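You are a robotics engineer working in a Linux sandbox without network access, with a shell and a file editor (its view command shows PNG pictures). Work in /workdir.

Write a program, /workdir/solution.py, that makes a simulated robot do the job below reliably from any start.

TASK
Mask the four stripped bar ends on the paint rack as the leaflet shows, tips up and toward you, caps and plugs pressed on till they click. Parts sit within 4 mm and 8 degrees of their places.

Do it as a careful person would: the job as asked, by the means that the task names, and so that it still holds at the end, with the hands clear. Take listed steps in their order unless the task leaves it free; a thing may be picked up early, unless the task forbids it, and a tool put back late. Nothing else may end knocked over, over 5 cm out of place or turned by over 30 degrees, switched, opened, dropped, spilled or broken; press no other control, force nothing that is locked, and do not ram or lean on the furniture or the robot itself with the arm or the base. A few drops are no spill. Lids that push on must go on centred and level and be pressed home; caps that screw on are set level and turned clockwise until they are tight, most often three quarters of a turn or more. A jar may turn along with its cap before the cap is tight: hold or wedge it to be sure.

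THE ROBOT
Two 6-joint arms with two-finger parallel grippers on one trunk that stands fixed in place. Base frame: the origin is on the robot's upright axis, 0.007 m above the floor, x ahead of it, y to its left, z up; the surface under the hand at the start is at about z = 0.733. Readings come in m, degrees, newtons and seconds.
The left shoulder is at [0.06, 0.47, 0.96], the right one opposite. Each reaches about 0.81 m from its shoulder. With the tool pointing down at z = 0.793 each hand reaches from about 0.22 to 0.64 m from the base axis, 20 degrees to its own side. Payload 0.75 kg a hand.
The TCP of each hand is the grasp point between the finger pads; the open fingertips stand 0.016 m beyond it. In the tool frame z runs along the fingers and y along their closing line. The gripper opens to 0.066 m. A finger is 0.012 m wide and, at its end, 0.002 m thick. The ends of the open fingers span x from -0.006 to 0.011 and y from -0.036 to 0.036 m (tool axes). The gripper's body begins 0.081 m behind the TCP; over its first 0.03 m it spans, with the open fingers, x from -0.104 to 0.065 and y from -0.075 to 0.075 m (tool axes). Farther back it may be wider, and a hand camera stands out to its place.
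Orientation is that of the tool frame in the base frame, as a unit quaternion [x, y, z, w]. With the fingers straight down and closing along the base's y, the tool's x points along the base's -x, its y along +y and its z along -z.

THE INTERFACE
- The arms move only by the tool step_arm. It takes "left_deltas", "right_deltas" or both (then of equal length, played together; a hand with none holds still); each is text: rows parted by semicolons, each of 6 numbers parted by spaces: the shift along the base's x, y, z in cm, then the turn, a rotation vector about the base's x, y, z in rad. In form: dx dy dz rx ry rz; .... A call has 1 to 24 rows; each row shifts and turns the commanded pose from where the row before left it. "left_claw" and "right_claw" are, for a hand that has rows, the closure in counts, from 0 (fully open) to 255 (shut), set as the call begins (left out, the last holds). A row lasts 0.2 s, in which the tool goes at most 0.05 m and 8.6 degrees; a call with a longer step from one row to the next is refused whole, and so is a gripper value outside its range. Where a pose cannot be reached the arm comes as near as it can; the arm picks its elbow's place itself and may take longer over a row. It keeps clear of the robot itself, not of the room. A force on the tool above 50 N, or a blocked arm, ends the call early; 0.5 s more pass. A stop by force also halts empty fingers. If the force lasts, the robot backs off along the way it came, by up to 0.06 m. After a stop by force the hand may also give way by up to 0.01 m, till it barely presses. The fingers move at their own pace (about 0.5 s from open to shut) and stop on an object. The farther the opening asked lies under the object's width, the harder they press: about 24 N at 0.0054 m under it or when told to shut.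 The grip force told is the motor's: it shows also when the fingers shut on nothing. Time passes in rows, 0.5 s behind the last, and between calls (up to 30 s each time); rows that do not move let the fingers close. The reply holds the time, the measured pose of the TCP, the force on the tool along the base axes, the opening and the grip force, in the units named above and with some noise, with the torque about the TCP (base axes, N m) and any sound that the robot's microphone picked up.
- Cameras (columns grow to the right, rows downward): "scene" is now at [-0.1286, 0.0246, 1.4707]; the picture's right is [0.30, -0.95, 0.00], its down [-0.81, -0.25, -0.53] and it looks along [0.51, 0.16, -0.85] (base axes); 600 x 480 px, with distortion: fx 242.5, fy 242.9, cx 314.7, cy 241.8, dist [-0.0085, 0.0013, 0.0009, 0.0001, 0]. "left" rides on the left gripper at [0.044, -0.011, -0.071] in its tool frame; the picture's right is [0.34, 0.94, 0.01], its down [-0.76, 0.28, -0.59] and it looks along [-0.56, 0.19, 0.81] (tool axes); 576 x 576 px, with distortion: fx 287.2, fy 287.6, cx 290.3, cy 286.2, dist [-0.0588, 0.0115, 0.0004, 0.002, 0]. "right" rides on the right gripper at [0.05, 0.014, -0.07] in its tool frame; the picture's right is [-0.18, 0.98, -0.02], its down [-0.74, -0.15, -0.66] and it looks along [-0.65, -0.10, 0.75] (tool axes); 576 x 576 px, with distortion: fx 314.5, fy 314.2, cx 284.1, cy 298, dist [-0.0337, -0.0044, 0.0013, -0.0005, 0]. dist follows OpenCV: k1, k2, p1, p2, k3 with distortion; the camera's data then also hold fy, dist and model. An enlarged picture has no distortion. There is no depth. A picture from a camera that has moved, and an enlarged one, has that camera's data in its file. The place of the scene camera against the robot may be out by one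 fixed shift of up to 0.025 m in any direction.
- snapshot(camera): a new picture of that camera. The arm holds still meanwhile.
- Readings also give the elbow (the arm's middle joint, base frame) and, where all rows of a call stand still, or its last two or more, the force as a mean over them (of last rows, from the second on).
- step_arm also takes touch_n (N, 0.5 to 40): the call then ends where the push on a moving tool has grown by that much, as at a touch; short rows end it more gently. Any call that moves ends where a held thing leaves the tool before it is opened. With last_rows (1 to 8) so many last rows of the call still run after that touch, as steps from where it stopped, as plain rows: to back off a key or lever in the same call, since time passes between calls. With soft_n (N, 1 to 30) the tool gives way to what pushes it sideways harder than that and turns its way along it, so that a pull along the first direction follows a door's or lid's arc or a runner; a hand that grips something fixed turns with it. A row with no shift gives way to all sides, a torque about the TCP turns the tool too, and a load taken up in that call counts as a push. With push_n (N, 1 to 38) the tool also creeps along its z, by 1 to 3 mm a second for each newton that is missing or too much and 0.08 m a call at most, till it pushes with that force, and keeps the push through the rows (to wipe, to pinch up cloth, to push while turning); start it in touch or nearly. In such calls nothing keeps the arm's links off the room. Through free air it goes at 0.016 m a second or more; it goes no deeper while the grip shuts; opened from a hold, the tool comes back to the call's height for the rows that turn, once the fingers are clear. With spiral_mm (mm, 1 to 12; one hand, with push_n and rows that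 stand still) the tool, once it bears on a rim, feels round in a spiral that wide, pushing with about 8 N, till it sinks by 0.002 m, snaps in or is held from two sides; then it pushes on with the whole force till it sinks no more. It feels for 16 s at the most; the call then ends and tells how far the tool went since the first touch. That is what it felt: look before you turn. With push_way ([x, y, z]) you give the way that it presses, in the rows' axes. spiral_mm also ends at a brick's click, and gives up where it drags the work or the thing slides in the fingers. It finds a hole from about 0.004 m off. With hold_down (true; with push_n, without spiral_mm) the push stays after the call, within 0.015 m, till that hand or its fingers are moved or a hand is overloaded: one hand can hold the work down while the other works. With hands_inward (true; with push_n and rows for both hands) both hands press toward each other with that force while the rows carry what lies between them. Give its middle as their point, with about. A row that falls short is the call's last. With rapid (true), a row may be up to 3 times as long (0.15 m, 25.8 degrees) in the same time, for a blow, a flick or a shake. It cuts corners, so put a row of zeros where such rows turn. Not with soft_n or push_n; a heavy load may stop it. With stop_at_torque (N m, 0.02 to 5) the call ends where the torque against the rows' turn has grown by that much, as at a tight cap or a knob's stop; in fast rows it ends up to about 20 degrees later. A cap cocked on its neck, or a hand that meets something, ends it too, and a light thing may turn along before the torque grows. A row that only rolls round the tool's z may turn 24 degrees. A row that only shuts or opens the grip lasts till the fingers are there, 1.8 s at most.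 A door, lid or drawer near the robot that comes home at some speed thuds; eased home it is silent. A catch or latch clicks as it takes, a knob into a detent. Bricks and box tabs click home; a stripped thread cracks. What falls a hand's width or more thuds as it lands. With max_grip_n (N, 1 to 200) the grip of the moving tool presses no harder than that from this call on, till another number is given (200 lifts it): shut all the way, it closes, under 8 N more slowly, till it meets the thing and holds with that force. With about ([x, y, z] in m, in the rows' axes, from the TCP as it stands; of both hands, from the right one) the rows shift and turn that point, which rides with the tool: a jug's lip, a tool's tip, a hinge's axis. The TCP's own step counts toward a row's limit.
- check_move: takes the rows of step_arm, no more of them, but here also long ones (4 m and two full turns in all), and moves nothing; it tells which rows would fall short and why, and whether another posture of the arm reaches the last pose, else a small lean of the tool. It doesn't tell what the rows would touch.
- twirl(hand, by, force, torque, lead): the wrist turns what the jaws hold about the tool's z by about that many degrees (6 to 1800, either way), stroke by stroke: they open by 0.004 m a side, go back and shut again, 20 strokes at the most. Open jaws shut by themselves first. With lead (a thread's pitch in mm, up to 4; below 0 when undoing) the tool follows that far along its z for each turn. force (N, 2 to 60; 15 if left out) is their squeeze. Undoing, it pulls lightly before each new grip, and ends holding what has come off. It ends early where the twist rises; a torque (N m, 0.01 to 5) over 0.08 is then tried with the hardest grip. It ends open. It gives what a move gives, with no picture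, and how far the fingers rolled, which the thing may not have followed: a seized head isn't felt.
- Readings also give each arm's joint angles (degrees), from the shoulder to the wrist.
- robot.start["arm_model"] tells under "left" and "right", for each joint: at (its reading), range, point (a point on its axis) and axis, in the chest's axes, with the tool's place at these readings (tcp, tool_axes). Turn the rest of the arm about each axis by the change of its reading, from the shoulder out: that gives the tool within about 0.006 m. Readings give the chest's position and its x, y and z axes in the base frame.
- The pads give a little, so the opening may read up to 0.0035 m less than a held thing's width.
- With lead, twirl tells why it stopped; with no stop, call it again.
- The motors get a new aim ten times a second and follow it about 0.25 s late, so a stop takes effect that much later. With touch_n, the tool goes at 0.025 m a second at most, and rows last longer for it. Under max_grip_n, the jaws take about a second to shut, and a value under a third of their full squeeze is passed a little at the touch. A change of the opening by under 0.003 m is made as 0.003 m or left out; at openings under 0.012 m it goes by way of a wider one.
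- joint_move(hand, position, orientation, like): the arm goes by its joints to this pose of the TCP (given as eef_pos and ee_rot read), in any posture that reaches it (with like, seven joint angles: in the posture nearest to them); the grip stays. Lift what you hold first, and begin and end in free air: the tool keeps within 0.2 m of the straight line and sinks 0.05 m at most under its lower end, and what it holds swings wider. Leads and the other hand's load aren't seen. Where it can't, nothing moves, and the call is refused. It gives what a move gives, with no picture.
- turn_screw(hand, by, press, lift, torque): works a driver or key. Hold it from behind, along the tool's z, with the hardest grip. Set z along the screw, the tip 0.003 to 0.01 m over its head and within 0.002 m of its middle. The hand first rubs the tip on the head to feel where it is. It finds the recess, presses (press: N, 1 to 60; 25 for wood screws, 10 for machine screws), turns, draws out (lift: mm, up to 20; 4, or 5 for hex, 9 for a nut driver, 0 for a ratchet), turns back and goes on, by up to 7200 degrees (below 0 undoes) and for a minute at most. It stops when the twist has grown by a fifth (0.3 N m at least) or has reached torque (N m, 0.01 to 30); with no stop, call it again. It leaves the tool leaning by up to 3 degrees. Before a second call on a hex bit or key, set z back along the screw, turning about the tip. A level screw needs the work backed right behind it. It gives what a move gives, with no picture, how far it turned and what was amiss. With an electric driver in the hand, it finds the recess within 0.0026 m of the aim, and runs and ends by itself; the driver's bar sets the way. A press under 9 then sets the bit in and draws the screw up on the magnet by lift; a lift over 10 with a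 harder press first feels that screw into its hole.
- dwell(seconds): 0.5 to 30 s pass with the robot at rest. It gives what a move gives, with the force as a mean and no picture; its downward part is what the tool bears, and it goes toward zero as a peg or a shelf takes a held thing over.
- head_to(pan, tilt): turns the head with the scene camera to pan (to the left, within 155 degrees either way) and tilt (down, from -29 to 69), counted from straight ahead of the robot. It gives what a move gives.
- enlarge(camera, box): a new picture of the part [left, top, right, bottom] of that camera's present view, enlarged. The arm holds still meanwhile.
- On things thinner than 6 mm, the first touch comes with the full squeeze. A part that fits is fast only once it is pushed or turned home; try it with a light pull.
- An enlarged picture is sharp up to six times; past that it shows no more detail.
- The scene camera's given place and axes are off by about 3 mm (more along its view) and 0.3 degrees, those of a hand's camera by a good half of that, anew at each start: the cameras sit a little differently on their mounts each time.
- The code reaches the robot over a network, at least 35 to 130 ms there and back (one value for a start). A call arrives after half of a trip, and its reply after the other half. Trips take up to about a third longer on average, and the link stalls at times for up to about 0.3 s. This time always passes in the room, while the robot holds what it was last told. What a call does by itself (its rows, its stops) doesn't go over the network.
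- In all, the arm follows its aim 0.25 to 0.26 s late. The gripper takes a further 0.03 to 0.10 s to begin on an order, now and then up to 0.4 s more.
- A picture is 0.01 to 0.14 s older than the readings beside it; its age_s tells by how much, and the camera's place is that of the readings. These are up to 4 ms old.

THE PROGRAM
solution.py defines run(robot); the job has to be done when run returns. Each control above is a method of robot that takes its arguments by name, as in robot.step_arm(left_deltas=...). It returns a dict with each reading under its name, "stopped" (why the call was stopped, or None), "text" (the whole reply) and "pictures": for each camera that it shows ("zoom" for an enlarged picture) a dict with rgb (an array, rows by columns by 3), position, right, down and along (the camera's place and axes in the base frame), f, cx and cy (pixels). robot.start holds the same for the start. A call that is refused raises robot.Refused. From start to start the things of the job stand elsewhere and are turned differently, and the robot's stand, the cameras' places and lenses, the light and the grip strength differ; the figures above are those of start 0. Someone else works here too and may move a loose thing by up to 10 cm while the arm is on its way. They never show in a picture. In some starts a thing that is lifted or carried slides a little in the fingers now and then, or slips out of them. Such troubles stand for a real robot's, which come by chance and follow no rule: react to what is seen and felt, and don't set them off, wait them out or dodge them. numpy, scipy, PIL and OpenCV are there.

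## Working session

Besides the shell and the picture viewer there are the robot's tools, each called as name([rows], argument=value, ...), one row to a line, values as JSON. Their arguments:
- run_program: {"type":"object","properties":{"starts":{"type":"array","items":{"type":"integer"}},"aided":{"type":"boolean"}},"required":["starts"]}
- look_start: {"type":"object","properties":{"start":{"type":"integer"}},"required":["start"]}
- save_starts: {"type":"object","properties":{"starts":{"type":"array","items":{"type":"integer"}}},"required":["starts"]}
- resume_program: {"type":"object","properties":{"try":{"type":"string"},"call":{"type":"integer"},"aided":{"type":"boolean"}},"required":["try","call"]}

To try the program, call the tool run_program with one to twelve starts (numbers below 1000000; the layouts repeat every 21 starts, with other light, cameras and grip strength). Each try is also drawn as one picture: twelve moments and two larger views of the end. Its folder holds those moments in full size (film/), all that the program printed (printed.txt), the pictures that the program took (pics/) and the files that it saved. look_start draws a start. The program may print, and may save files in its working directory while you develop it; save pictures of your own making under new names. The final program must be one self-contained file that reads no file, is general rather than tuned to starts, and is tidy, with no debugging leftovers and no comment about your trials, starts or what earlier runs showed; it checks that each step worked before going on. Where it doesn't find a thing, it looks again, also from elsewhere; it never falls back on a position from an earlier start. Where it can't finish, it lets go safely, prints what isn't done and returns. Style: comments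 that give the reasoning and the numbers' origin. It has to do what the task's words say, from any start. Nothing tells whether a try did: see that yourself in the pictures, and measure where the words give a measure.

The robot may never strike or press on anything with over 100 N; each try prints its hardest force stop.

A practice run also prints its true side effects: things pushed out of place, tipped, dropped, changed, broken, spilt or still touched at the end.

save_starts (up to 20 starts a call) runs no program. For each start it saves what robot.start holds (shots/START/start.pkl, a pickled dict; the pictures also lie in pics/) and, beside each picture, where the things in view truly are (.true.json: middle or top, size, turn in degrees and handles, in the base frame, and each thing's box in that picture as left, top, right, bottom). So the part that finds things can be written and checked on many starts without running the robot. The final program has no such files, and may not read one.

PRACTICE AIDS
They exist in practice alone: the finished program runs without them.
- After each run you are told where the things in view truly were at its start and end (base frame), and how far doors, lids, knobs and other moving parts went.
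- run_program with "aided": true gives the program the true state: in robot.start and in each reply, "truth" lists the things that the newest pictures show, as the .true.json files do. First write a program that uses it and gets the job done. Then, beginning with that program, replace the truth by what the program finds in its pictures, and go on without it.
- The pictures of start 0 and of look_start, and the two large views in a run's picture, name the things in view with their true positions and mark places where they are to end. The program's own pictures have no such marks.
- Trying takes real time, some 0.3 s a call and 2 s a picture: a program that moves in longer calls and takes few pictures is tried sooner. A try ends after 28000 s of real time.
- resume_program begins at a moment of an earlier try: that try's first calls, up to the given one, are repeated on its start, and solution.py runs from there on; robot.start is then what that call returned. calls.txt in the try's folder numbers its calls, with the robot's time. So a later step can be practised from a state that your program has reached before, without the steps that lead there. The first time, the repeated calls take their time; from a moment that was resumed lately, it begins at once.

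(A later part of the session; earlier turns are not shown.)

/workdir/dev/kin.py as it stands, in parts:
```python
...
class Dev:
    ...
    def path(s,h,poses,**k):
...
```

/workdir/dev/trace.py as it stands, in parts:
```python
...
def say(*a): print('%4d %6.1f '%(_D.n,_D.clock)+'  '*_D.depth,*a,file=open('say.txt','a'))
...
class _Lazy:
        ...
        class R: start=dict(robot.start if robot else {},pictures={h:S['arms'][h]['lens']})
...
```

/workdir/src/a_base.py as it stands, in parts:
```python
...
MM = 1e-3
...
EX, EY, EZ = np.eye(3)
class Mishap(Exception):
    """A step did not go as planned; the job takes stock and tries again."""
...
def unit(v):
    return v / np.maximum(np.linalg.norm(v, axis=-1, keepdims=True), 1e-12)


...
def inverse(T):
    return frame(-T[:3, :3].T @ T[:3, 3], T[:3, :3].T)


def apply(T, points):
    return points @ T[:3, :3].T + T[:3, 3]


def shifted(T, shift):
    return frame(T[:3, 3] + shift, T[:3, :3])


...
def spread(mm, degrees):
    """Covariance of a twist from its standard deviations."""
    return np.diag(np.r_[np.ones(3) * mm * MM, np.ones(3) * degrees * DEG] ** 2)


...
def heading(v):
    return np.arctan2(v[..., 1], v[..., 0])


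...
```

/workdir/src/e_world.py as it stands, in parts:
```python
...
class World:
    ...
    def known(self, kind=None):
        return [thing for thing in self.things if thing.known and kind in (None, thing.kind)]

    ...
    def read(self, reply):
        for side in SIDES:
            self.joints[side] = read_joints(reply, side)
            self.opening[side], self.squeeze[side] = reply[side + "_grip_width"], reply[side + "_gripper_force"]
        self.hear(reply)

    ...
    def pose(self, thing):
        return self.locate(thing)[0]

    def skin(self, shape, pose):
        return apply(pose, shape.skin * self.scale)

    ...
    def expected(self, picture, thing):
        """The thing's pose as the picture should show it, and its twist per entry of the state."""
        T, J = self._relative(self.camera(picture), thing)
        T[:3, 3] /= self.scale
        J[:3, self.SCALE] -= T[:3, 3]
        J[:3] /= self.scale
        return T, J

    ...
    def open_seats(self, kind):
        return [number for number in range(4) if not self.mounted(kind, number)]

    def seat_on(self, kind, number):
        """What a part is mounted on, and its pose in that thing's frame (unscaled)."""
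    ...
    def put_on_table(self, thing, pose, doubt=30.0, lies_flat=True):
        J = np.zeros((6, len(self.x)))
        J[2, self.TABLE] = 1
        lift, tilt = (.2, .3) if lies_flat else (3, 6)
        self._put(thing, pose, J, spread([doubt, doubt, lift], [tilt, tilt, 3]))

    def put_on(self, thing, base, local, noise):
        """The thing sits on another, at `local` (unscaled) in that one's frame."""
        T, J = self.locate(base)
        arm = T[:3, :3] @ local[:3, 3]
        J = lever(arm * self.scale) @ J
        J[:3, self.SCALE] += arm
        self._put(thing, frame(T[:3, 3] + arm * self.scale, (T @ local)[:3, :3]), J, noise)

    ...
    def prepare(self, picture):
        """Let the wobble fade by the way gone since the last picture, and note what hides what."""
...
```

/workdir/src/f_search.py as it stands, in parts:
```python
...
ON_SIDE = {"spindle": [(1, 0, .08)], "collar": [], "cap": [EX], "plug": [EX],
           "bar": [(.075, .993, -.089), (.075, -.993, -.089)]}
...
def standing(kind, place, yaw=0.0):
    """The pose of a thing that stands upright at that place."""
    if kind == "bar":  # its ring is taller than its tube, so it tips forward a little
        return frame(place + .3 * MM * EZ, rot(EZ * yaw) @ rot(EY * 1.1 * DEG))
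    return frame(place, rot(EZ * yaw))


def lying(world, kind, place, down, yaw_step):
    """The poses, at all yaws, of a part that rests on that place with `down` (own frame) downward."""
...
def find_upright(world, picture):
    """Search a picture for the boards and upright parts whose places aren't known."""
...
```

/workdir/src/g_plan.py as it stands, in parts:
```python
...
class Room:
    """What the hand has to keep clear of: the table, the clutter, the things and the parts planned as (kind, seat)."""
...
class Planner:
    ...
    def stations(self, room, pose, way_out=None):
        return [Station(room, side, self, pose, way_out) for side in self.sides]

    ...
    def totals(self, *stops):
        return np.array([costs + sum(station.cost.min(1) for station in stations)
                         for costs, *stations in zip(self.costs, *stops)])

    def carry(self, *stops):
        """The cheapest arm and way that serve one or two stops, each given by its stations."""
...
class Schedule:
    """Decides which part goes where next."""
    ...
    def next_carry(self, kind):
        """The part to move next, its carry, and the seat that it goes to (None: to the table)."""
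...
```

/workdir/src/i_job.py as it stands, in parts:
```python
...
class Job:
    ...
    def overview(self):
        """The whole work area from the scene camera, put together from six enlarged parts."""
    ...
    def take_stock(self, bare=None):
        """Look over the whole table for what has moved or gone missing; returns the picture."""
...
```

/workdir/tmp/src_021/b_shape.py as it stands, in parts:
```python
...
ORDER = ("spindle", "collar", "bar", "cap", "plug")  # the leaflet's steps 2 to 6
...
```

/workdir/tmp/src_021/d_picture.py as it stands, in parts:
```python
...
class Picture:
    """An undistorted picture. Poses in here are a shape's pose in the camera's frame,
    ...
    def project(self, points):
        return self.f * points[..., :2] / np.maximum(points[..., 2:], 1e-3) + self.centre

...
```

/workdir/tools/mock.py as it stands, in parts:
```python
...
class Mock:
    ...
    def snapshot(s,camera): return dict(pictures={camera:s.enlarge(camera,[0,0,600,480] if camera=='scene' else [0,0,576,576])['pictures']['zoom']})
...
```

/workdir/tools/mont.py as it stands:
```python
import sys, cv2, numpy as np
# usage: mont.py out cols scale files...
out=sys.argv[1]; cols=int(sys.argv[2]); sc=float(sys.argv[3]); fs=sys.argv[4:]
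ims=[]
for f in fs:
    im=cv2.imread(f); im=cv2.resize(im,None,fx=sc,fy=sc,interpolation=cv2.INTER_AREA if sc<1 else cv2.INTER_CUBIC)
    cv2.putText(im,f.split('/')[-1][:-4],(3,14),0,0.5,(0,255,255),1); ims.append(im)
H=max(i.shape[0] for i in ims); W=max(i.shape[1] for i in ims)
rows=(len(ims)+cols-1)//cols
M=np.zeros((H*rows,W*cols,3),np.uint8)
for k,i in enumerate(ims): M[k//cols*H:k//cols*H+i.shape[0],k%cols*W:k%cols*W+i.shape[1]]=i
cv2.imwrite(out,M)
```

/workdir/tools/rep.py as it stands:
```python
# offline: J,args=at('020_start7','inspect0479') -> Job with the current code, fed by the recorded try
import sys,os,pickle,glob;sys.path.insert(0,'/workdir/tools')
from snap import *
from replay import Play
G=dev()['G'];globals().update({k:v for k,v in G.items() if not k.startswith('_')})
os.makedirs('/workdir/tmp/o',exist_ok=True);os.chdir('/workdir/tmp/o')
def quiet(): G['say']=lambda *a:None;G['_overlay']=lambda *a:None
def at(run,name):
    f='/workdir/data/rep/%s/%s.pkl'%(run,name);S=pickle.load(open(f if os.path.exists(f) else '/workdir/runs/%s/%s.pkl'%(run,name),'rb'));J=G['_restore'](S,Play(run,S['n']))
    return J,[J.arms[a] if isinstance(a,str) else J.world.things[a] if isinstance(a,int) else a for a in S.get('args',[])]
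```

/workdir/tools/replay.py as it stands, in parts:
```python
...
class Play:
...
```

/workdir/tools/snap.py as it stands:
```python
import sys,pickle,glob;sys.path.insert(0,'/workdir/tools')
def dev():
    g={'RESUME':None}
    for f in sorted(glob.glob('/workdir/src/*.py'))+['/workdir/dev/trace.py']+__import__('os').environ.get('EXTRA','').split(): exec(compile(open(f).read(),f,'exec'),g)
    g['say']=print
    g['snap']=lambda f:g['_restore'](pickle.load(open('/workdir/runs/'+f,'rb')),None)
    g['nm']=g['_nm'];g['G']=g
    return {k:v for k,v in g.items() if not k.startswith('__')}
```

```bash
cd /workdir && export OMP_NUM_THREADS=1 && (for r in 300 301 302; do python tools/replay.py 027_start$r; done > tmp/r1.txt 2>&1 &  for r in 304 309 310; do python tools/replay.py 027_start$r; done > tmp/r2.txt 2>&1; wait); grep -v Setback tmp/r1.txt tmp/r2.txt | cut -c1-100; cat tools/log.sh; tools/log.sh 027_start302 410 432 200
```

```text
tmp/r1.txt:Not done: no bar on pin 3; no cap on pin 1; no cap on pin 2; no cap on pin 3; no cap on p
tmp/r1.txt:027_start300 625
tmp/r1.txt:Not done: no spindle on pin 3; no collar on pin 1; no collar on pin 2; no collar on pin 3
tmp/r1.txt:027_start301 175
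tmp/r1.txt:Not done: no bar on pin 2; no cap on pin 1; no cap on pin 2; no cap on pin 3; no cap on p
tmp/r1.txt:027_start302 585
tmp/r2.txt:Not done: no bar on pin 2; no cap on pin 1; no cap on pin 2; no cap on pin 3; no cap on p
tmp/r2.txt:027_start304 529
tmp/r2.txt:All four bar ends are masked.
tmp/r2.txt:027_start309 1009
tmp/r2.txt:All four bar ends are masked.
tmp/r2.txt:027_start310 949
#!/bin/bash
# log.sh run [from] [to] [width]
grep -v '^  File\|^    [a-zA-Z~^]\|^   *[~^]' /workdir/runs/$1/say.txt | awk -v a=${2:-0} -v b=${3:-99999} '($1+0>=a && $1+0<=b) || $1!~/^[0-9]/' | sed 's/  */ /g;s/\[ /[/g;s/ \]/]/g' | cut -c1-${4:-170}
 410 709.0 settle 1 [-0.1 -0.7 -0.5] [-0. 0.1 -0.] q [25. 39. 94. -6. 31. 15.]
 411 710.2 grip 14.6 F [-11.4 -6.1 4.] w 21.6/32.4
 412 712.6 line [0.5304 -0.2658 0.8037] [0.6 0.7 -2.] [-0. 0.2 0.1] F [-1. 0.2 -9.4] w 21.6/32.5
 413 712.6 see right bar3:68/5 spindle1:83/0 wob [0.4 0.6 0.6] [0.2 -0. 0.]
 413 712.6 sight bar2 q 0.61 #22/45 [0.5 -0.1 0.1] [0.4 -0.1 0.1]
 413 712.6 held bar2 [-43.8 0. 35.7] [-0.1 -0.3 -0.] w 21.6
 413 712.6 mount right bar2 carry(right 1.1 pitch 16 from [0.581 -0.253 0.737] to [0.581 -0.102 0.794]) 0
 413 712.6 !! DROP bar2 0.0 [0.581 -0.252 0.78]
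 414 714.0 grip 28.6 F [-1.7 -0.5 -8.5] w 28.6/0.0
 415 715.2 grip 14.6 F [5.1 3.9 -7.9] w 14.6/0.1
 415 715.2 MISHAP injected drop
 415 715.2 free_hands
 415 715.2 take_stock
 415 715.2 overview
 416 719.6 travel right [0.3 -0.45 1.047] [1.1 -1.3 2.6] [0. -0.6 -0.2] q [4. -23. 115. -0. 87. 5.] cpu 0.0
 422 719.6 sight bar1 q 0.80 #13/26 [0.3 -0.3 0.5] [-0.9 -1.5 0.3]
 422 719.6 see scene cap1:83/0 holder3:97/0 cap2:84/2 cap0:81/1 cap3:79/0 plug2:73/1 plug3:76/1 plug1:74/1 plug0:73/1 collar1:86/0 collar0:85/1 spindle0:83/0 spindle3:86/0 collar3:83/1 rack2:89/1 spin
 422 719.6 sight bar2 None None
 422 719.6 sight bar2 None None
 422 719.6 sight bar2 None None
 422 719.6 search_by_hand ..
 422 719.6 PLAN (bar2,carry(right 1.2 pitch 8 from [0.588 -0.277 0.737] to [0.581 -0.102 0.794]),0) cpu 0.4
 422 719.6 pick right bar2 carry(right 1.2 pitch 8 from [0.588 -0.277 0.737] to [0.581 -0.102 0.794])
 423 730.1 travel right [0.538 -0.28 0.803] [0. -0.6 -2.2] [-0.1 0.5 0.5] q [20. 37. 88. 4. 45. 23.] cpu 0.0
 424 730.1 see right bar3:67/1 MISS bar2 wob [0. 0.7 0.3] [0.1 0. 0.]
 424 730.1 MISHAP the bar isn't where it was
 424 730.1 free_hands
 424 730.1 take_stock
 424 730.1 overview
 425 734.9 travel right [0.3 -0.45 1.047] [-0.8 0.8 2.2] [0.1 -0.6 -0.4] q [5. -23. 115. -0. 87. 5.] cpu 0.0
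 431 734.9 sight bar1 q 0.81 #13/26 [0.6 -0.1 0.6] [-0.1 -0.1 0.1]
 431 734.9 see scene holder3:97/0 cap1:84/0 cap2:85/1 cap0:80/1 cap3:80/0 plug2:71/1 plug1:74/1 plug3:75/1 plug0:73/0 collar1:86/1 spindle0:83/0 collar0:85/0 spindle3:85/0 rack2:90/1 collar3:83/1 bar1
 431 734.9 sight bar2 None None
 431 734.9 sight bar2 None None
 431 734.9 sight bar2 None None
 431 734.9 search_by_hand ..
 431 734.9 PLAN (bar3,carry(right 1.6 pitch -16 from [0.594 -0.2 0.737] to [0.581 -0.102 0.794]),0) cpu 0.3
 431 734.9 pick right bar3 carry(right 1.6 pitch -16 from [0.594 -0.2 0.737] to [0.581 -0.102 0.794])
```

```bash
cd /workdir && export OMP_NUM_THREADS=1 && cat > tools/stock.py <<'EOF'
# stock.py run:NNNN ... : redo take_stock's first picture with the current code; tell what is adopted; crops -> tmp/v.png
import sys,time;sys.path.insert(0,'/workdir/tools')
from rep import *
ov=G['_overlay'];quiet();ad=G['adopt'];crops=[];got=[]
def adopt(W,p,t,s,*a,**k):
    ad(W,p,t,s,*a,**k);T=W.pose(t);print('   %s q %.2f m %.2f known %d'%(nm(t),s.quality,s.merit,t.known),T[:3,3].round(3),'x',T[:3,0].round(2),'z',T[:3,2].round(2));got.append((p,t))
G['adopt']=adopt;Job.search_by_hand=lambda *a:None
for a in sys.argv[1:]:
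    run,n=a.split(':');run=run if '_' in run else '027_start'+run;J,args=at(run,'take_stock%04d'%int(n));W=J.world;print(a);t0=time.time();got.clear();p=J.take_stock();print('   missing',[nm(t) for t in W.things if not t.known],'%.1fs'%(time.time()-t0))
    W.prepare(p);ov(W,p,{t:1 for _,t in got},'x');im=cv2.imread('o%04dx.jpg'%G['_D'].n);im=np.pad(im,((200,200),(200,200),(0,0)))
    for t in dict.fromkeys(t for _,t in got):
        u,v=p.project(apply(W.expected(p,t)[0],t.shape.skin).mean(0)).astype(int)+200;c=im[v-110:v+110,u-110:u+110].copy();cv2.putText(c,a[-8:],(2,12),0,.4,(0,255,255));crops.append(c)
while len(crops)%6 and len(crops)>6: crops.append(crops[0]*0)
if crops: cv2.imwrite('/workdir/tmp/v.png',np.vstack([np.hstack(crops[i:i+6]) for i in range(0,len(crops),6)]))
EOF
for r in 300 301 302 304 309 310; do grep -A3 "MISHAP injected\|isn't where" runs/027_start$r/say.txt | grep take_stock | awk -v r=$r '{printf "%s:%s ",r,$1}'; done > tmp/cases.txt; cat tmp/cases.txt; echo; python tools/stock.py $(cat tmp/cases.txt) 2>&1 | tr '\n' ' ' | sed 's/  */ /g;s/\[ /[/g;s/ \]/]/g;s/missing \[\] //g;s/ \(3[01][0-9]:\)/\n\1/g'
```

```text
300:217 300:453 300:497 301:97 302:47 302:67 302:415 302:424 304:133 304:240 304:260 304:330 304:419 309:106 309:176 309:192 309:353 309:581 309:805 310:77 310:247 310:424 310:512 310:852 
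300:217 collar3 q 0.74 m 2.54 known 1 [0.39 -0.162 0.742] x [1. 0. -0.] z [0. -0. 1.] 1.1s
300:453 cap0 q 0.86 m 2.76 known 1 [0.448 0.033 0.743] x [1. -0. -0.] z [0. -0. 1.] 1.1s
300:497 bar1 q 0.48 m 1.80 known 1 [0.686 0.005 0.743] x [0.49 -0.87 -0.02] z [0.01 -0.02 1.] 6.2s
301:97 spindle2 q 0.75 m 2.57 known 1 [0.543 0.07 0.752] x [-0.01 0.08 -1.] z [0.13 -0.99 -0.08] 2.5s
302:47 collar0 q 0.74 m 2.54 known 1 [0.388 -0.179 0.737] x [1. -0. -0.] z [0. 0. 1.] 0.6s
302:67 spindle2 q 0.80 m 2.80 known 1 [0.476 -0.015 0.754] x [0.04 0.06 -1.] z [-0.6 -0.8 -0.08] 2.8s
302:415 bar2 q 0.43 m 1.68 known 1 [0.588 -0.277 0.737] x [-1. 0.09 -0.02] z [-0.02 0.01 1.] 5.7s
302:424 bar2 q 0.48 m 1.85 known 0 [0.589 -0.276 0.737] x [-1. 0.08 -0.02] z [-0.02 0. 1.] bar2 q 0.44 m 1.51 known 1 [0.72 0.049 0.737] x [1. -0.05 -0.02] z [0.02 -0. 1.] 6.0s
304:133 spindle2 q 0.72 m 2.54 known 1 [0.416 0.201 0.76] x [0.08 -0.05 -1.] z [-0.83 0.55 -0.09] 2.5s
304:240 collar1 q 0.79 m 2.71 known 1 [0.505 0.071 0.743] x [1. -0. -0.] z [0. -0. 1.] 0.8s
304:260 collar0 q 0.75 m 2.58 known 1 [0.496 -0.171 0.744] x [1. 0. 0.] z [-0. -0. 1.] 0.8s
304:330 0.6s
304:419 bar3 q 0.53 m 1.97 known 1 [0.637 -0.084 0.811] x [-0.96 -0.23 -0.14] z [0.01 0.49 -0.87] 13.4s
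309:106 spindle0 q 0.65 m 2.32 known 1 [0.603 -0.321 0.755] x [0.07 -0.04 -1.] z [-0.88 0.47 -0.08] 2.5s
309:176 collar2 q 0.74 m 2.55 known 1 [0.323 0.064 0.741] x [1. -0. -0.] z [0. -0. 1.] 1.1s
309:192 collar2 q 0.75 m 2.56 known 1 [0.324 0.067 0.74] x [1. -0. -0.] z [0. -0. 1.] 1.1s
309:353 bar2 q 0.82 m 3.18 known 1 [0.534 0.174 0.741] x [-0.92 -0.39 -0.02] z [-0.01 -0.01 1.] 6.7s
309:581 cap0 q 0.88 m 2.80 known 1 [0.485 -0.168 0.741] x [1. -0. -0.] z [0. -0. 1.] 1.2s
309:805 plug3 q 0.68 m 2.11 known 1 [0.34 -0.092 0.745] x [1. 0. 0.] z [-0. 0. 1.] 1.1s
310:77 0.7s
310:247 collar3 q 0.80 m 2.76 known 1 [0.424 0.278 0.746] x [1. 0. -0.] z [0. -0. 1.] 0.8s
310:424 missing ['collar1'] 3.0s
310:512 cap1 q 0.81 m 2.60 known 1 [0.267 0.301 0.746] x [1. -0. -0.] z [0. 0. 1.] 1.4s
310:852 plug0 q 0.68 m 2.20 known 1 [0.336 0.037 0.746] x [1. -0. 0.] z [-0. -0. 1.] 1.4s 
```

View /workdir/tmp/v.png

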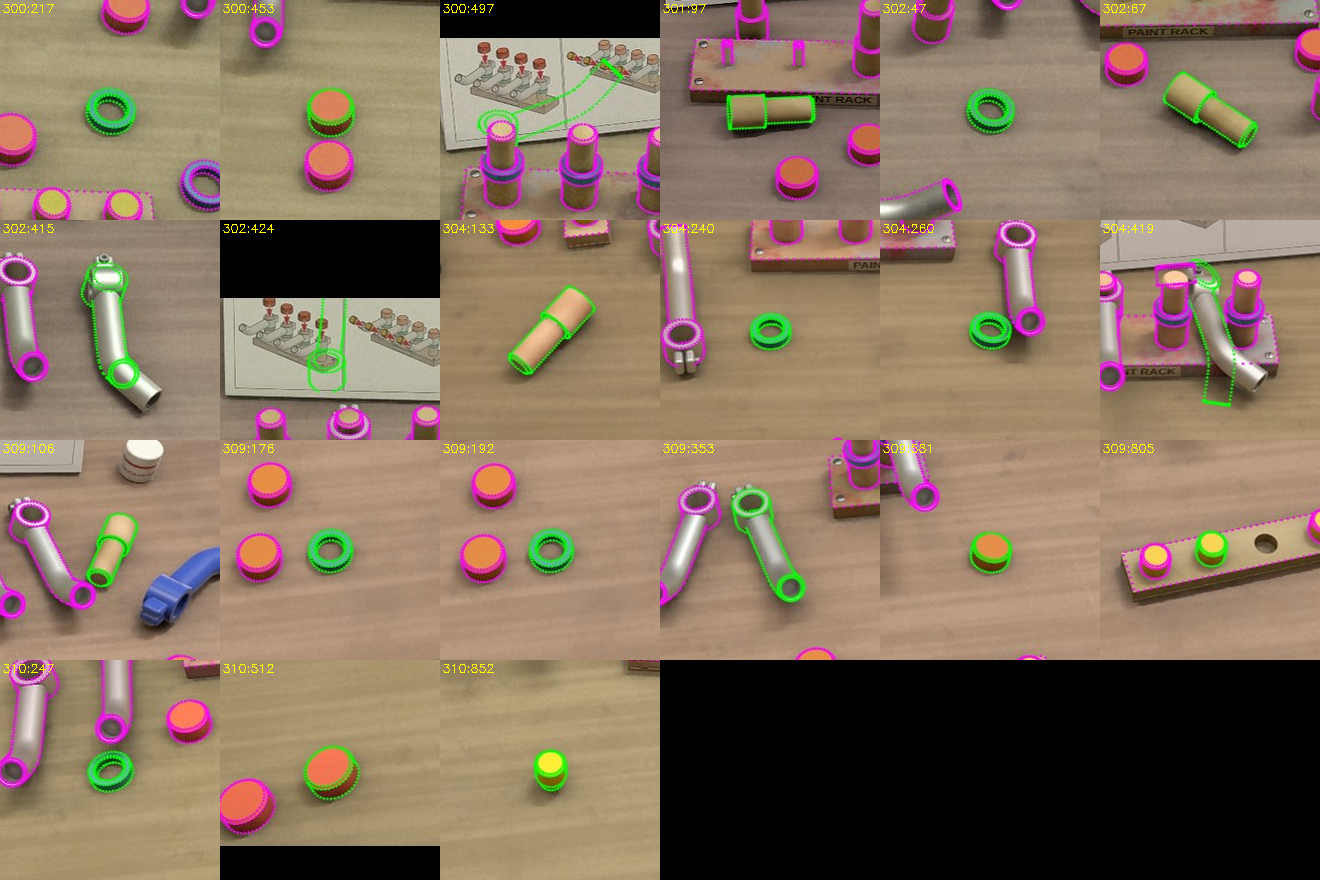

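```bash
cd /workdir && export OMP_NUM_THREADS=1 && cat > tools/first.py <<'EOF'
# first.py : qualities of the bars adopted from each run's first overview
import sys,time;sys.path.insert(0,'/workdir/tools')
from rep import *
quiet();ad=G['adopt'];Q=[]
def adopt(W,p,t,s,*a,**k): ad(W,p,t,s,*a,**k);Q.append((t.kind,s.quality,t.known))
G['adopt']=adopt
for d in sorted(glob.glob('/workdir/runs/02[0157]_start*'))[int(sys.argv[1])::2]:
    run=d.split('/')[-1];R=Play(run);J=Job(R);J.park=lambda *a:None;R.n=next(i for i,l in enumerate(R.L) if l[0]=='snapshot');Q.clear()
    J.wide=Picture('scene',R.snapshot()['pictures']['scene']);find_upright(J.world,J.overview())
    print(run[9:]+':'+','.join('%.0f'%(100*q) for k,q,_ in Q if k=='bar')+('' if len(J.world.known())==22 else '(%d)'%len(J.world.known())),end=' ',flush=True)
EOF
(python tools/first.py 0 > tmp/a.txt 2>&1 & python tools/first.py 1 > tmp/b.txt 2>&1; wait); cat tmp/a.txt tmp/b.txt; echo; cat tools/plantest.py | cut -c1-250
```

```text
0:84,82,78,75 2:77,75,73,71 5:79,76,72,69 7:79,77,67,57 10:72,70,70,59 13:82,77,68,60 15:83,82,80,77 17:86,82,69,59 207:86,82,77,77 210:85,84,80,76 212:84,82,80,80 214:83,76,67,66 300:82,74,71,67 302:80,75,71,61 309:80,77,77,66 1:78,74,73,71 4:84,80,74,74 6:86,83,79,77 8:80,76,71,57 11:82,78,77,65 14:79,78,78,69 16:84,77,76,70 9:76,74,71,69 208:82,82,67,59 211:72,71,71,66 213:85,82,80,77 222:81,76,71,70 301:84,79,79,55 304:76,75,72,57 310:83,76,70,65 
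import sys,time;sys.path.insert(0,'tools')
from snap import *;globals().update(dev())
def test(s):
    J=snap('../data/w%d.pkl'%s);W=J.world;t0=time.time();S=Schedule(W,J.clutter);out=[];n=0
    try:
        for kind in ORDER:
            while W.open_seats(kind) and n<50:
                t,c,num=S.next_carry(kind);n+=1
                out.append('%s%s%s%s'%(t.kind[:2],c.side[0].upper(),'T' if num is None else num,':%.0f'%c.cost if c.cost>(9 if num is None else 5) else ''))
                if num is None: W.put_on_table(t,c.end,1)
                else: W.put_on(t,*W.seat_on(kind,num),spread(.3,.3));t.seat=num
    except Mishap as e: out.append('FAIL '+str(e));G['F']=(J,S)
    print(s,n,'%.0fs'%(time.time()-t0),' '.join(o for o in out if len(sys.argv)<4 or 'T' in o or ':' in o or 'FAIL' in o),flush=True);return J,S
if __name__=='__main__':
    for s in map(int,sys.argv[1:]): test(s)
```

```bash
cd /workdir && export OMP_NUM_THREADS=1 && cat > tools/droptest.py <<'EOF'
# droptest.py layouts... : per kind, one part falls near its place; can the planner finish that kind?  failures -> tmp/drop/*.pkl
import sys,time,copy,os,pickle;sys.path.insert(0,'/workdir/tools')
from snap import *;globals().update(dev());G['say']=lambda *a:None;os.makedirs('/workdir/tmp/drop',exist_ok=True)
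def do(W,t,c,num):
    if num is None:
        p=standing(t.kind,np.r_[c.end[:2,3],W.table],heading(c.end[:3,0])) if c.end[2,2]>.9 else c.end;W.put_on_table(t,p,1)
    else: W.put_on(t,*W.seat_on(t.kind,num),spread(.3,.3));t.seat=num
def finish(W,S,kind):
    n=0;out=''
    while W.open_seats(kind):
        t,c,num=S.next_carry(kind);n+=1;out+='' if num is not None else 'T%.0f'%c.cost;do(W,t,c,num)
        if n>14: raise Mishap('loop')
    return out
def drop(W,clutter,t,rng):
    room=Room(W,clutter,[t]);k=t.kind;c=W.skin(t.shape,W.pose(t)).mean(0)
    for i in range(400):
        down=dict(spindle=ON_SIDE[k],collar=[-EZ],bar=ON_SIDE[k],cap=[EZ,EZ,EX,-EZ],plug=[EX,EX,EZ,-EZ])[k];down=down[rng.integers(len(down))]
        P=lying(W,k,np.r_[c[:2]+rng.normal(0,.015+i*1e-4,2),W.table],down,5);p=P[rng.integers(len(P))];free=lambda p:room.tree.query(W.skin(t.shape,p)[::3])[0].min()>.0016 and not any((abs(apply(inverse(W.pose(b)),W.skin(t.shape,p))[:,:2])<abs(b.shape.skin[:,:2]).max(0)*W.scale).all(1).any() for b in W.things[:2])
        if free(p): break
    if k!='bar' and rng.random()<.6:
        d=unit(np.cross(EZ,p[:3,2]))*rng.choice([-1,1]) if abs(p[2,2])<.5 else unit(np.r_[rng.normal(size=2),0])
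        for _ in range(int(rng.uniform(20,80))):
            if free(shifted(p,d*MM)): p=shifted(p,d*MM)
    W.put_on_table(t,p,1);return p
if __name__=='__main__':
  for s in map(int,sys.argv[1:]):
    J=snap('../data/w%d.pkl'%(s%20));W=J.world;S=Schedule(W,J.clutter);rng=np.random.default_rng(s);line='%d '%s;t0=time.time()
    for kind in ORDER:
        for _ in range(rng.integers(4)): do(W,*S.next_carry(kind))
        t,c,num=S.next_carry(kind);keep=copy.deepcopy(G['_snap'](J));p=drop(W,J.clutter,t,rng);state=copy.deepcopy(G['_snap'](J));name='%d%s'%(s,nm(t));pickle.dump(state,open('/workdir/tmp/drop/%s.pkl'%name,'wb'))
        try: line+=' %s%+.0f:%s'%(t.kind[:2],p[2,2],finish(W,S,kind))
        except Mishap as e:
            line+=' [FAIL %s %+.0f %s]'%(name,p[2,2],'loop' if 'loop' in str(e) else '');J=G['_restore'](keep,None);W=J.world;S=Schedule(W,J.clutter)
            try: finish(W,S,kind)
            except Mishap: line+=' (stuck)';break
    print(line,'%.0fs'%(time.time()-t0),flush=True)
EOF
(timeout 560 python tools/droptest.py 0 1 2 3 4 5 6 7 8 9 > tmp/a.txt 2>&1 & timeout 560 python tools/droptest.py 10 11 12 13 14 15 16 17 18 19 > tmp/b.txt 2>&1; wait); cat tmp/a.txt tmp/b.txt
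```

```text
0  sp-0: co+1: ba+0:T5 ca-1:T4 pl-1:T5 78s
1  sp-0: co+1: ba+0:T4T6 ca-1:T4 pl+1: 42s
2  sp-0: co+1: [FAIL 2bar0 +0 ] ca+1: pl-1:T12T4 41s
3  sp-0: co+1: ca-1:T4T5 ca-1:T10 pl+0: 62s
4  sp-0: co+1: ba+0:T5T5 ca+1: pl+0: 49s
5  sp-0: co+1: ca+1: ca-1:T5 pl+0:T7T3 47s
6  sp-0: co+1: ba+0:T4T5 ca-1:T5 pl-1:T5 48s
7  [FAIL 7spindle3 -0 ] co+1: ca+1:T3 ca-1:T5 [FAIL 7plug3 +0 ] 50s
8  sp-0: co+1: ba+0:T5T3 ca+1: pl-1:T6 46s
9  sp-0: co+1: ba+0: ca+0: pl+1: 20s
10  sp-0: co+1: ba+0:T6 ca+1: pl+1:T2 24s
11  [FAIL 11spindle1 -0 ] co+1: [FAIL 11bar3 +0 ] ca+1: pl+1:T2T3 47s
12  sp-0: co+1: ba+0:T4 ca+0: pl+1: 26s
13  sp-0: co+1: ba+0:T7 ca+0: pl-1:T7 34s
14  sp-0: co+1: ba+0:T5 ca-1:T4 [FAIL 14plug0 -1 ] 43s
15  sp-0: co+1: [FAIL 15bar2 +0 ] ca-1:T4 pl+0: 50s
16  sp-0: co+1: ca+1:T3 ca-1:T7 pl-1:T5 61s
17  sp-0: co+1: ca-1: ca+0:T5 pl+0: 28s
18  sp-0: co+1: ba+0:T5 ca+0: pl+1: 39s
19  sp-0: co+1: ba+0:T4T13 ca+1: pl+0: 28s
```

```bash
cd /workdir && export OMP_NUM_THREADS=1 && cp runs/027_start301/s0175.pkl tmp/drop/301spindle2.pkl && cat > tools/why.py <<'EOF'
import sys,re,time;sys.path.insert(0,'/workdir/tools')
from droptest import *
for name in sys.argv[1:]:
    J=snap('../tmp/drop/%s.pkl'%name);W=J.world;S=Schedule(W,J.clutter);t=next(t for t in W.things[2:] if name.endswith(nm(t)));t0=time.time()
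    try: print(name,'ok',finish(W,S,t.kind),'%.0fs'%(time.time()-t0));continue
    except Mishap: pass
    P=S.planners[t.kind];p=W.pose(t);room=S.room([t]);st=P.stations(room,p);reach=np.isfinite(P.totals(st)).sum();c=P.carry(st);free=P.carry(P.stations(S.room(W.things[1:]),p))
    sk=W.skin(t.shape,p);near=sorted((round(cKDTree(W.skin(o.shape,W.pose(o))).query(sk[::5])[0].min()/MM),nm(o)) for o in W.known() if o is not t)[:3]
    print(name,sk.mean(0).round(3),'x',p[:3,0].round(1),'z',p[:3,2].round(1),'reachable ways',reach,'grasp %.1f'%c.cost,'alone %.1f'%free.cost,near,'rack',W.pose(W.rack)[:2,3].round(3),'%.0fs'%(time.time()-t0))
EOF
(python tools/why.py 2bar0 7spindle3 7plug3 11spindle1 > tmp/a.txt 2>&1 & python tools/why.py 11bar3 14plug0 15bar2 301spindle2 > tmp/b.txt 2>&1; wait); cat tmp/a.txt tmp/b.txt
```

```text
2bar0 [0.552 0.216 0.749] x [ 0.3  0.9 -0.1] z [-0.9  0.3  0.1] reachable ways 500 grasp 0.8 alone 0.8 [(28, 'cap1'), (34, 'bar3'), (36, 'rack2')] rack [0.624 0.048] 12s
7spindle3 [0.709 0.07  0.747] x [ 0.  -0.1 -1. ] z [-0.3  1.  -0.1] reachable ways 0 grasp inf alone inf [(59, 'rack2'), (80, 'spindle1'), (88, 'bar0')] rack [ 0.596 -0.018] 2s
7plug3 [0.624 0.172 0.745] x [ 0.  0. -1.] z [0.2 1.  0. ] reachable ways 58 grasp 3.3 alone 3.3 [(11, 'holder3'), (51, 'rack2'), (71, 'spindle1')] rack [ 0.596 -0.018] 14s
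11spindle1 [0.442 0.039 0.762] x [-0.1 -0.1 -1. ] z [ 0.7  0.7 -0.1] reachable ways 74 grasp 1.5 alone 1.5 [(1, 'collar2'), (13, 'bar0'), (34, 'collar3')] rack [ 0.612 -0.071] 24s
11bar3 [ 0.603 -0.26   0.762] x [-0.9  0.4 -0.1] z [0.4 0.9 0.1] reachable ways 20 grasp 0.6 alone 0.6 [(44, 'rack2'), (55, 'bar2'), (67, 'cap0')] rack [ 0.612 -0.071] 6s
14plug0 [ 0.631 -0.038  0.749] x [-1.  0. -0.] z [ 0.  0. -1.] reachable ways 12 grasp inf alone 2.1 [(12, 'rack2'), (20, 'holder3'), (30, 'spindle0')] rack [0.609 0.106] 14s
15bar2 [0.476 0.16  0.752] x [ 0.9 -0.4 -0.1] z [-0.4 -0.9  0.1] reachable ways 134 grasp 0.5 alone 0.5 [(6, 'rack2'), (33, 'spindle1'), (40, 'collar2')] rack [0.57  0.003] 7s
301spindle2 [0.549 0.036 0.747] x [-0.   0.1 -1. ] z [ 0.1 -1.  -0.1] reachable ways 56 grasp inf alone 2.7 [(5, 'rack2'), (30, 'spindle3'), (38, 'cap0')] rack [ 0.599 -0.019] 11s
```

```bash
cd /workdir && tools/log.sh 027_start309 590 628 150 | grep -v "travel\|settle" | sed 's/wob.*|/|/;s/wob.*//' ; echo; tools/log.sh 027_start310 570 592 150 | grep -v "travel\|settle"| sed 's/wob.*|/|/;s/wob.*//'; grep -c remount runs/025*/say.txt runs/021*/say.txt runs/020*/say.txt | grep -v ":0"
```

```text
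 590 967.1 see right cap3:60/3 
 591 969.9 line [0.4147 -0.276 0.76] [0.8 0.7 -1.] [-0.2 0.2 0.2] F [-14.5 -10.2 5.1] w 40.3/0.1
 594 973.8 grip 27.5 F [-16.1 -9.7 4.2] w 29.4/7.8
 595 976.2 line [0.4143 -0.2768 0.8047] [0.2 0.5 -2.5] [0. -0.2 -0.2] F [-2.4 -1.5 -8.8] w 29.4/7.9
 596 976.2 see right 
 596 976.2 sight cap3 q 0.55 #22/45 [-1.3 0.5 0.4] [3.9 3.5 -0.]
 596 976.2 held cap3 [-2.9 0.2 20.4] [-2.2 3.2 -1.3] w 29.4
 596 976.2 mount right cap3 carry(right 1.6 pitch -32 from [0.408 -0.282 0.741] to [0.583 -0.092 0.817]) 0
 599 983.5 see right bar0:82/2 cap1:66/2 collar1:88/0 spindle0:43/0 | spindle0 moved [0.9 -0.3 0.2] [-0.3 -0.8 -0.1]
 599 983.5 sight cap3 q 0.57 #38/45 [-1.5 0.1 -1.1] [0.2 6. -0.2]
 599 983.5 held cap3 [-2.6 0.2 20.5] [-2.3 5. -1.3] w 29.4
 600 985.6 line [0.5808 -0.0988 0.852] [-1. -0.4 0.] [0.2 -0.1 -0.] F [-21.4 -13.4 0.4] w 29.9/10.2
 601 985.6 see right cap1:67/1 bar0:79/1 collar1:88/0 bar3:85/7 spindle0:44/2 
 601 985.6 sight cap3 q 0.58 #23/45 [-0.9 0.3 -0.6] [-0.2 3.6 -0.2]
 601 985.6 held cap3 [-2.5 0.5 21.1] [-2.5 6.2 -1.6] w 29.9
 608 996.1 slide 8.4/1.6 5.9/1.6 5.7/1.7 0.9/0.5* 1.1/0.2* 0.3/0.8*
 609 996.1 see right cap1:75/3 collar1:96/0 bar0:77/2 spindle0:58/2 
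 609 996.1 sight cap3 q 0.57 #21/45 [1. 0.5 0.2] [1.7 -4.8 0.3]
 609 996.1 held cap3 [-2.5 0.6 21.1] [-2.7 6.3 -1.7] w 29.9
 611 998.9 grip 40.5 F [-4.5 -2.9 1.4] w 40.0/0.1
 612 1000.9 line [0.5806 -0.0988 0.8639] [0.7 0.5 -2.1] [0.1 0.1 -0.] F [3.6 1.7 -7.8] w 40.0/0.1
 613 1000.9 see right collar1:93/0 cap1:68/3 bar0:79/1 spindle0:56/0 bar3:86/0 MISS collar2 
 613 1000.9 sight cap3 q 0.61 #23/72 [-0.6 -2.6 2.8] [-16.5 -8.3 -65.3]
 613 1000.9 inspect cap3 proud 2.8 home False owed 1 skew [1.9]
 613 1000.9 remount cap3
 613 1000.9 pick right cap3 carry(right 1.6 pitch 40 from [0.581 -0.09 0.82] to [0.583 -0.091 0.817])
 615 1006.6 see right bar3:82/1 cap1:77/1 collar1:95/4 bar0:84/3 spindle0:74/1 MISS cap3 
 616 1009.4 line [0.5832 -0.0948 0.843] [-0.6 -0.2 2.7] [-0.4 -0.2 0.2] F [4.4 3.8 5.1] w 40.0/0.1
 623 1018.2 grip 27.5 F [-19.7 -14.1 1.6] w 30.2/12.8
 624 1020.6 line [0.5878 -0.1033 0.8868] [0.9 1.2 -1.1] [0.1 0.1 0.2] F [-1.9 -2. -9.1] w 30.2/13.1
 625 1020.6 see right cap1:72/2 spindle1:79/0 bar3:78/1 
 625 1020.6 sight cap3 None None
 625 1020.6 MISHAP the cap doesn't show in the hand
 625 1020.6 free_hands
 625 1020.6 put_away right cap3
 625 1020.6 set_down right cap3 carry(right 1.3 pitch 40 from [0.34 0.13 0.741] to [0.34 0.13 0.741])
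 627 1025.0 see right 
 627 1025.0 sight cap3 None None
 627 1025.0 MISHAP the cap doesn't show in the hand
 628 1027.3 line [0.3375 0.1278 0.7672] [-0.3 -0.1 1.9] [0.2 -0.3 0.2] F [-5.3 -12.4 6.2] w 30.2/12.5

 571 918.7 see left bar3:71/2 MISS collar0 
 571 918.7 sight cap2 q 0.59 #16/45 [3.5 0.3 2.1] [3.2 -23.6 0.2]
 571 918.7 held cap2 [-2.1 0.7 16.9] [-0.1 -0. -0.1] w 29.7
 572 921.3 line [0.5532 0.2162 0.8567] [-0.2 0.4 -0.5] [0.3 0.2 0.3] F [0.2 -1.5 3.4] w 30.8/12.8
 573 921.3 see left cap3:73/1 bar2:83/2 collar1:86/1 spindle3:88/1 rack2:78/2 | collar1 moved [0.8 0. -0.1] [-0.2 -1.8
 573 921.3 sight cap2 q 0.59 #27/45 [-3.3 -0.7 1.3] [-1.8 15.5 -0.5]
 573 921.3 held cap2 [-2.2 0.3 17.2] [-0.3 0.2 0.2] w 30.8
 585 938.3 slide 9.8/1.3 6.3/2.7* 4.7/2.1* 3.3/1.8* 2.7/1.9* 2.3/1.7* 1.7/1.6*
 586 938.3 see left bar3:89/0 collar1:90/1 cap3:84/0 spindle3:90/1 bar2:83/1 rack2:82/1 
 586 938.3 sight cap2 q 0.63 #18/45 [1.6 -0.3 1.2] [-3.6 -14.5 0.1]
 586 938.3 held cap2 [-2.4 0.3 15.7] [-0.8 -4.9 1.1] w 30.8
 588 941.8 grip 41.5 F [-1.8 0.6 -0.4] w 41.6/0.0
 589 943.8 line [0.5526 0.2147 0.8681] [-3.1 -0.2 -6.3] [1. 0.5 -0.4] F [-0.7 0.2 -7.9] w 41.6/0.1
 590 943.8 see left collar1:94/0 bar2:85/1 cap3:90/0 rack2:83/1 
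 590 943.8 sight cap2 q 0.70 #25/72 [-2.1 2.3 2.] [16.7 1.2 114.5]
 590 943.8 inspect cap2 proud 2.3 home True owed 1 skew [0.7]
 590 943.8 remount cap2
 590 943.8 pick left cap2 carry(left 1.1 pitch 16 from [0.549 0.206 0.828] to [0.551 0.207 0.826])
 590 943.8 !! TIGHT 7.8 clutter 130
 592 949.4 see left cap3:75/2 bar3:91/0 bar2:75/4 collar0:93/1 cap2:39/18 collar1:88/1 spindle2:74/1 | cap2 moved [0
runs/025_start214/say.txt:2
runs/021_start13/say.txt:1
runs/021_start17/say.txt:2
runs/021_start9/say.txt:1
```

```bash
cd /workdir && a=runs/027_start309; b=runs/027_start310; python tools/mont.py tmp/v.png 4 0.42 $a/o0596.jpg $a/o0609.jpg $a/o0613.jpg $a/o0615.jpg $a/o0625.jpg $a/o0661.jpg $a/o0684.jpg $b/o0573.jpg $b/o0586.jpg $b/o0590.jpg $b/o0690.jpg $b/o0700.jpg; python -c "
import cv2;print(cv2.imread('tmp/v.png').shape)"
```

```text
(726, 968, 3)
```

View /workdir/tmp/v.png

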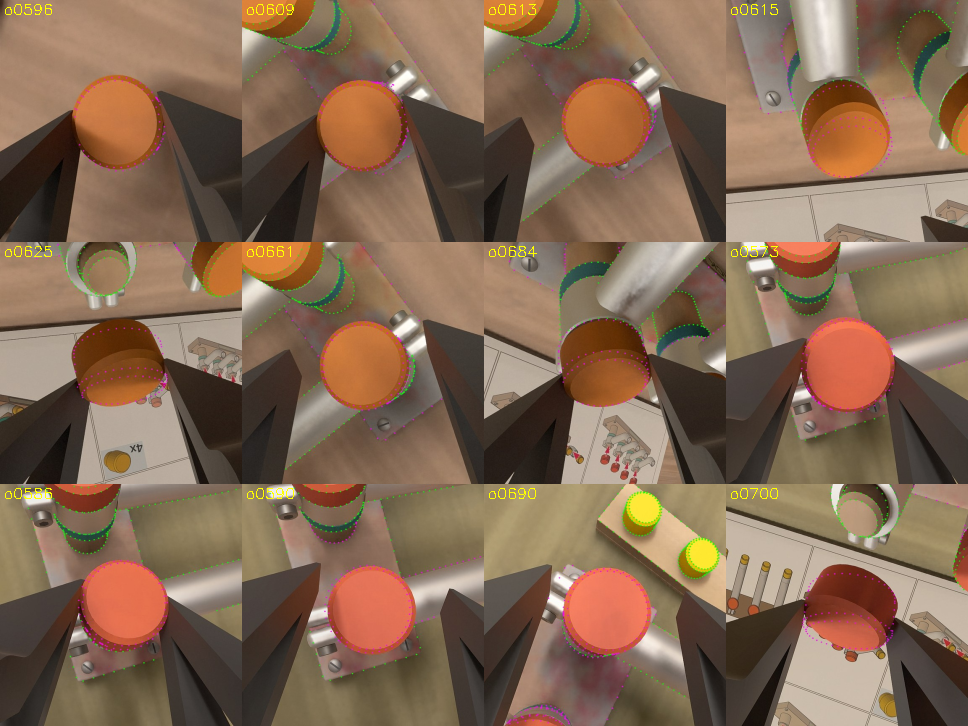

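```bash
cd /workdir && cat > tools/bypitch.py <<'EOF'
import re,glob,sys,collections,numpy as np
kind=sys.argv[1];D=collections.defaultdict(list)
for f in sorted(glob.glob('/workdir/runs/%s_start*/say.txt'%sys.argv[2])):
    for blk in open(f).read().split('PLAN')[1:]:
        m=re.search(r' mount \w+ %s\d carry\(\w+ ([\d.]+) pitch (-?\d+)'%kind,blk)
        if not m: continue
        first=blk[m.end():].split('inspect')[0];sl=re.findall(r'slide (.*)',first)
        D[int(m[2])].append((float(m[1]),len(sl),sum(s.count('*') for s in sl),blk.count('remount'),blk.count('MISHAP')-blk.count('injected'),len(re.findall(' (?:press|reseat) '+kind,blk))))
print('pitch n cost slides stalls remounts mishaps presses')
for p in sorted(D): a=np.array(D[p]);print(p,len(a),a.mean(0).round(2))
EOF
for k in cap collar; do python tools/bypitch.py $k '02[0157]'; done; tools/log.sh 027_start300 208 215 150 | sed 's/wob.*|/|/;s/wob.*//'; echo;  tools/log.sh 027_start309 277 298 170 | grep -v "travel\|settle"| sed 's/wob.*|/|/;s/wob.*//'; echo; tools/log.sh 027_start302 266 272 170 | sed 's/wob.*|/|/;s/wob.*//'
```

```text
pitch n cost slides stalls remounts mishaps presses
-40 5 [1.92 1.   2.8  0.2  0.6  0.4 ]
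-32 2 [1.6 1.  2.  1.  1.5 0.5]
-24 1 [3.5 1.  3.  2.  0.  1. ]
-16 1 [1.2 1.  6.  1.  0.  1. ]
-8 1 [1.1 1.  3.  0.  0.  0. ]
0 3 [1.03 0.67 3.   0.   0.   0.67]
8 5 [1.5 1.  1.2 0.  0.  1. ]
16 9 [1.19 1.   1.11 0.   0.   1.11]
24 19 [1.35 1.   1.47 0.05 0.   0.95]
32 10 [1.45 1.   1.2  0.   0.   1.  ]
40 13 [1.84 1.08 1.38 0.   0.   1.  ]
48 15 [2.42 1.   1.8  0.   0.   1.  ]
pitch n cost slides stalls remounts mishaps presses
-40 8 [2.34 0.88 0.38 0.   0.12 0.25]
-32 3 [1.67 1.   0.   0.   0.33 0.33]
-24 4 [1.55 1.   0.   0.   0.   1.  ]
-16 3 [1.2  1.   0.33 0.   0.   0.33]
0 4 [1.02 1.   1.   0.   0.25 0.25]
8 5 [1.  1.  0.4 0.  0.  0. ]
16 13 [1.1  1.08 1.23 0.15 0.23 0.62]
24 17 [1.35 0.88 0.76 0.06 0.   0.65]
32 11 [1.35 1.09 0.45 0.   0.   0.55]
40 26 [1.7  1.   0.5  0.   0.   0.54]
48 15 [2.17 1.   0.47 0.   0.53 0.4 ]
 208 333.4 line [0.4865 -0.0663 0.7646] [0.2 0.4 0.1] [-0.3 0.2 -0.2] F [5.4 3.6 4.9] w 16.0/0.1
 211 336.9 settle 3 [-0.2 0.2 0.4] [-0. -0.1 -0.3] q [44. 51. 68. -0. 45. 2.]
 212 338.2 grip 2.6 F [-6. -5.2 5.2] w 6.1/30.5
 213 340.5 line [0.4861 -0.066 0.8088] [1. 1.3 2.7] [0.2 -0.3 -0.] F [5.4 5.4 -5.9] w 6.1/30.4
 214 340.5 see right cap0:95/0 
 214 340.5 sight collar3 None None
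 214 340.5 MISHAP the collar doesn't show in the hand
 214 340.5 free_hands
 214 340.5 put_away right collar3
 214 340.5 set_down right collar3 carry(right 1.6 pitch 16 from [0.39 -0.17 0.743] to [0.39 -0.17 0.743])
 215 344.4 travel right [0.395 -0.184 0.784] [-1. 3. -0.3] [-0.1 -0. 0.2] q [45. 28. 109. -20. 32. 55.] cpu 0.1
 215 344.4 !! DROP collar3 1.0 [0.392 -0.167 0.762]

 277 490.3 see right spindle0:81/1 spindle1:74/3 
 277 490.3 sight collar2 q 0.95 #38/45 [0. 0.1 0.] [0.6 -0.2 -0.1]
 277 490.3 held collar2 [-2.5 12.6 18.2] [-1. -1. -0.8] w 4.7
 278 493.8 line [0.5703 -0.0954 0.8491] [0.4 -1.4 1.9] [0.2 -0.2 -0.1] F [4. 2.3 4.6] w 4.7/13.8
 279 493.8 see right spindle0:85/1 MISS spindle1 
 279 493.8 sight collar2 q 0.84 #41/45 [-1.5 0.1 -0.8] [0.3 11.5 -0.4]
 279 493.8 held collar2 [-2.5 12.6 18.2] [-1.2 -1.1 -1.] w 4.7
 282 497.7 slide 38.0/0.6 37.2/0.9
 283 497.7 see right spindle0:85/1 
 283 497.7 sight collar2 q 0.87 #41/45 [-1.5 0.1 -0.9] [-0.3 11.8 -0.4]
 283 497.7 held collar2 [-2.5 12.6 18.1] [-1.5 -1.4 -1.2] w 4.7
 285 500.9 grip 15.7 F [1.5 0.4 0.3] w 15.6/0.1
 286 502.9 line [0.5701 -0.0956 0.8596] [-0.4 0.5 -2.1] [0.1 0.3 0.1] F [-4. -1.7 -8.3] w 15.6/0.0
 287 502.9 see right spindle0:85/1 
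 287 502.9 sight collar2 None None
 287 502.9 MISHAP the collar doesn't show on its seat
 287 502.9 free_hands
 287 502.9 take_stock
 287 502.9 overview
 294 508.4 see scene holder3:98/0 cap2:84/0 collar1:78/0 cap1:82/0 cap3:92/0 cap0:92/1 plug2:66/0 plug0:72/1 plug1:71/1 collar3:87/0 collar0:86/0 plug3:70/2 spindle0:79/0
 294 508.4 sight collar2 q 0.86 #1/83 [0.6 -0.4 1.5] [0.5 -0.1 -66.]
 294 508.4 search_by_hand ..
 294 508.4 PLAN (collar1,carry(right 2.1 pitch 48 from [0.305 -0.287 0.741] to [0.578 -0.034 0.824]),1) cpu 0.4
 294 508.4 pick right collar1 carry(right 2.1 pitch 48 from [0.305 -0.287 0.741] to [0.578 -0.034 0.824])
 297 516.4 see right collar1:78/0 cap3:90/1 cap0:98/1 
 298 518.7 !! None ["right hand out of reach, approached as far as the arm can: row 7 (row 7: the arm would meet the robot's body; short by 0.004 m and 0.0 degrees)"]
 298 518.7 MISHAP the right arm was out of reach
 298 518.7 free_hands
 298 518.7 take_stock
 298 518.7 overview

 266 451.9 travel right [0.377 -0.166 0.798] [-1.5 0.6 1.7] [0.2 0. 0.4] q [51. 55. 61. -17. 100. -25.] cpu 0.0
 267 451.9 see right collar0:86/1 
 268 454.6 line [0.3771 -0.1659 0.7539] [1.5 1.1 1.] [0.2 0. 0.2] F [-11.5 -13.6 7.3] w 16.0/0.2
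 269 455.8 settle 1 [0.1 -0.4 0.1] [0. -0.2 -0.4] q [51. 60. 59. -17. 97. -23.]
 270 457.3 !! stopped in row 2 (right hand): the force on the tool passed its limit at 50 N (the readings are from after the stop); the commanded pose is now the measured
 271 458.3 grip 2.5 F [-1.3 -1.4 0.3] w 4.9/11.4
 272 460.6 line [0.3775 -0.1671 0.7983] [-2. -1.2 -3.1] [-0.4 0.6 0.3] F [9.4 11.7 -8.8] w 4.9/11.0
```

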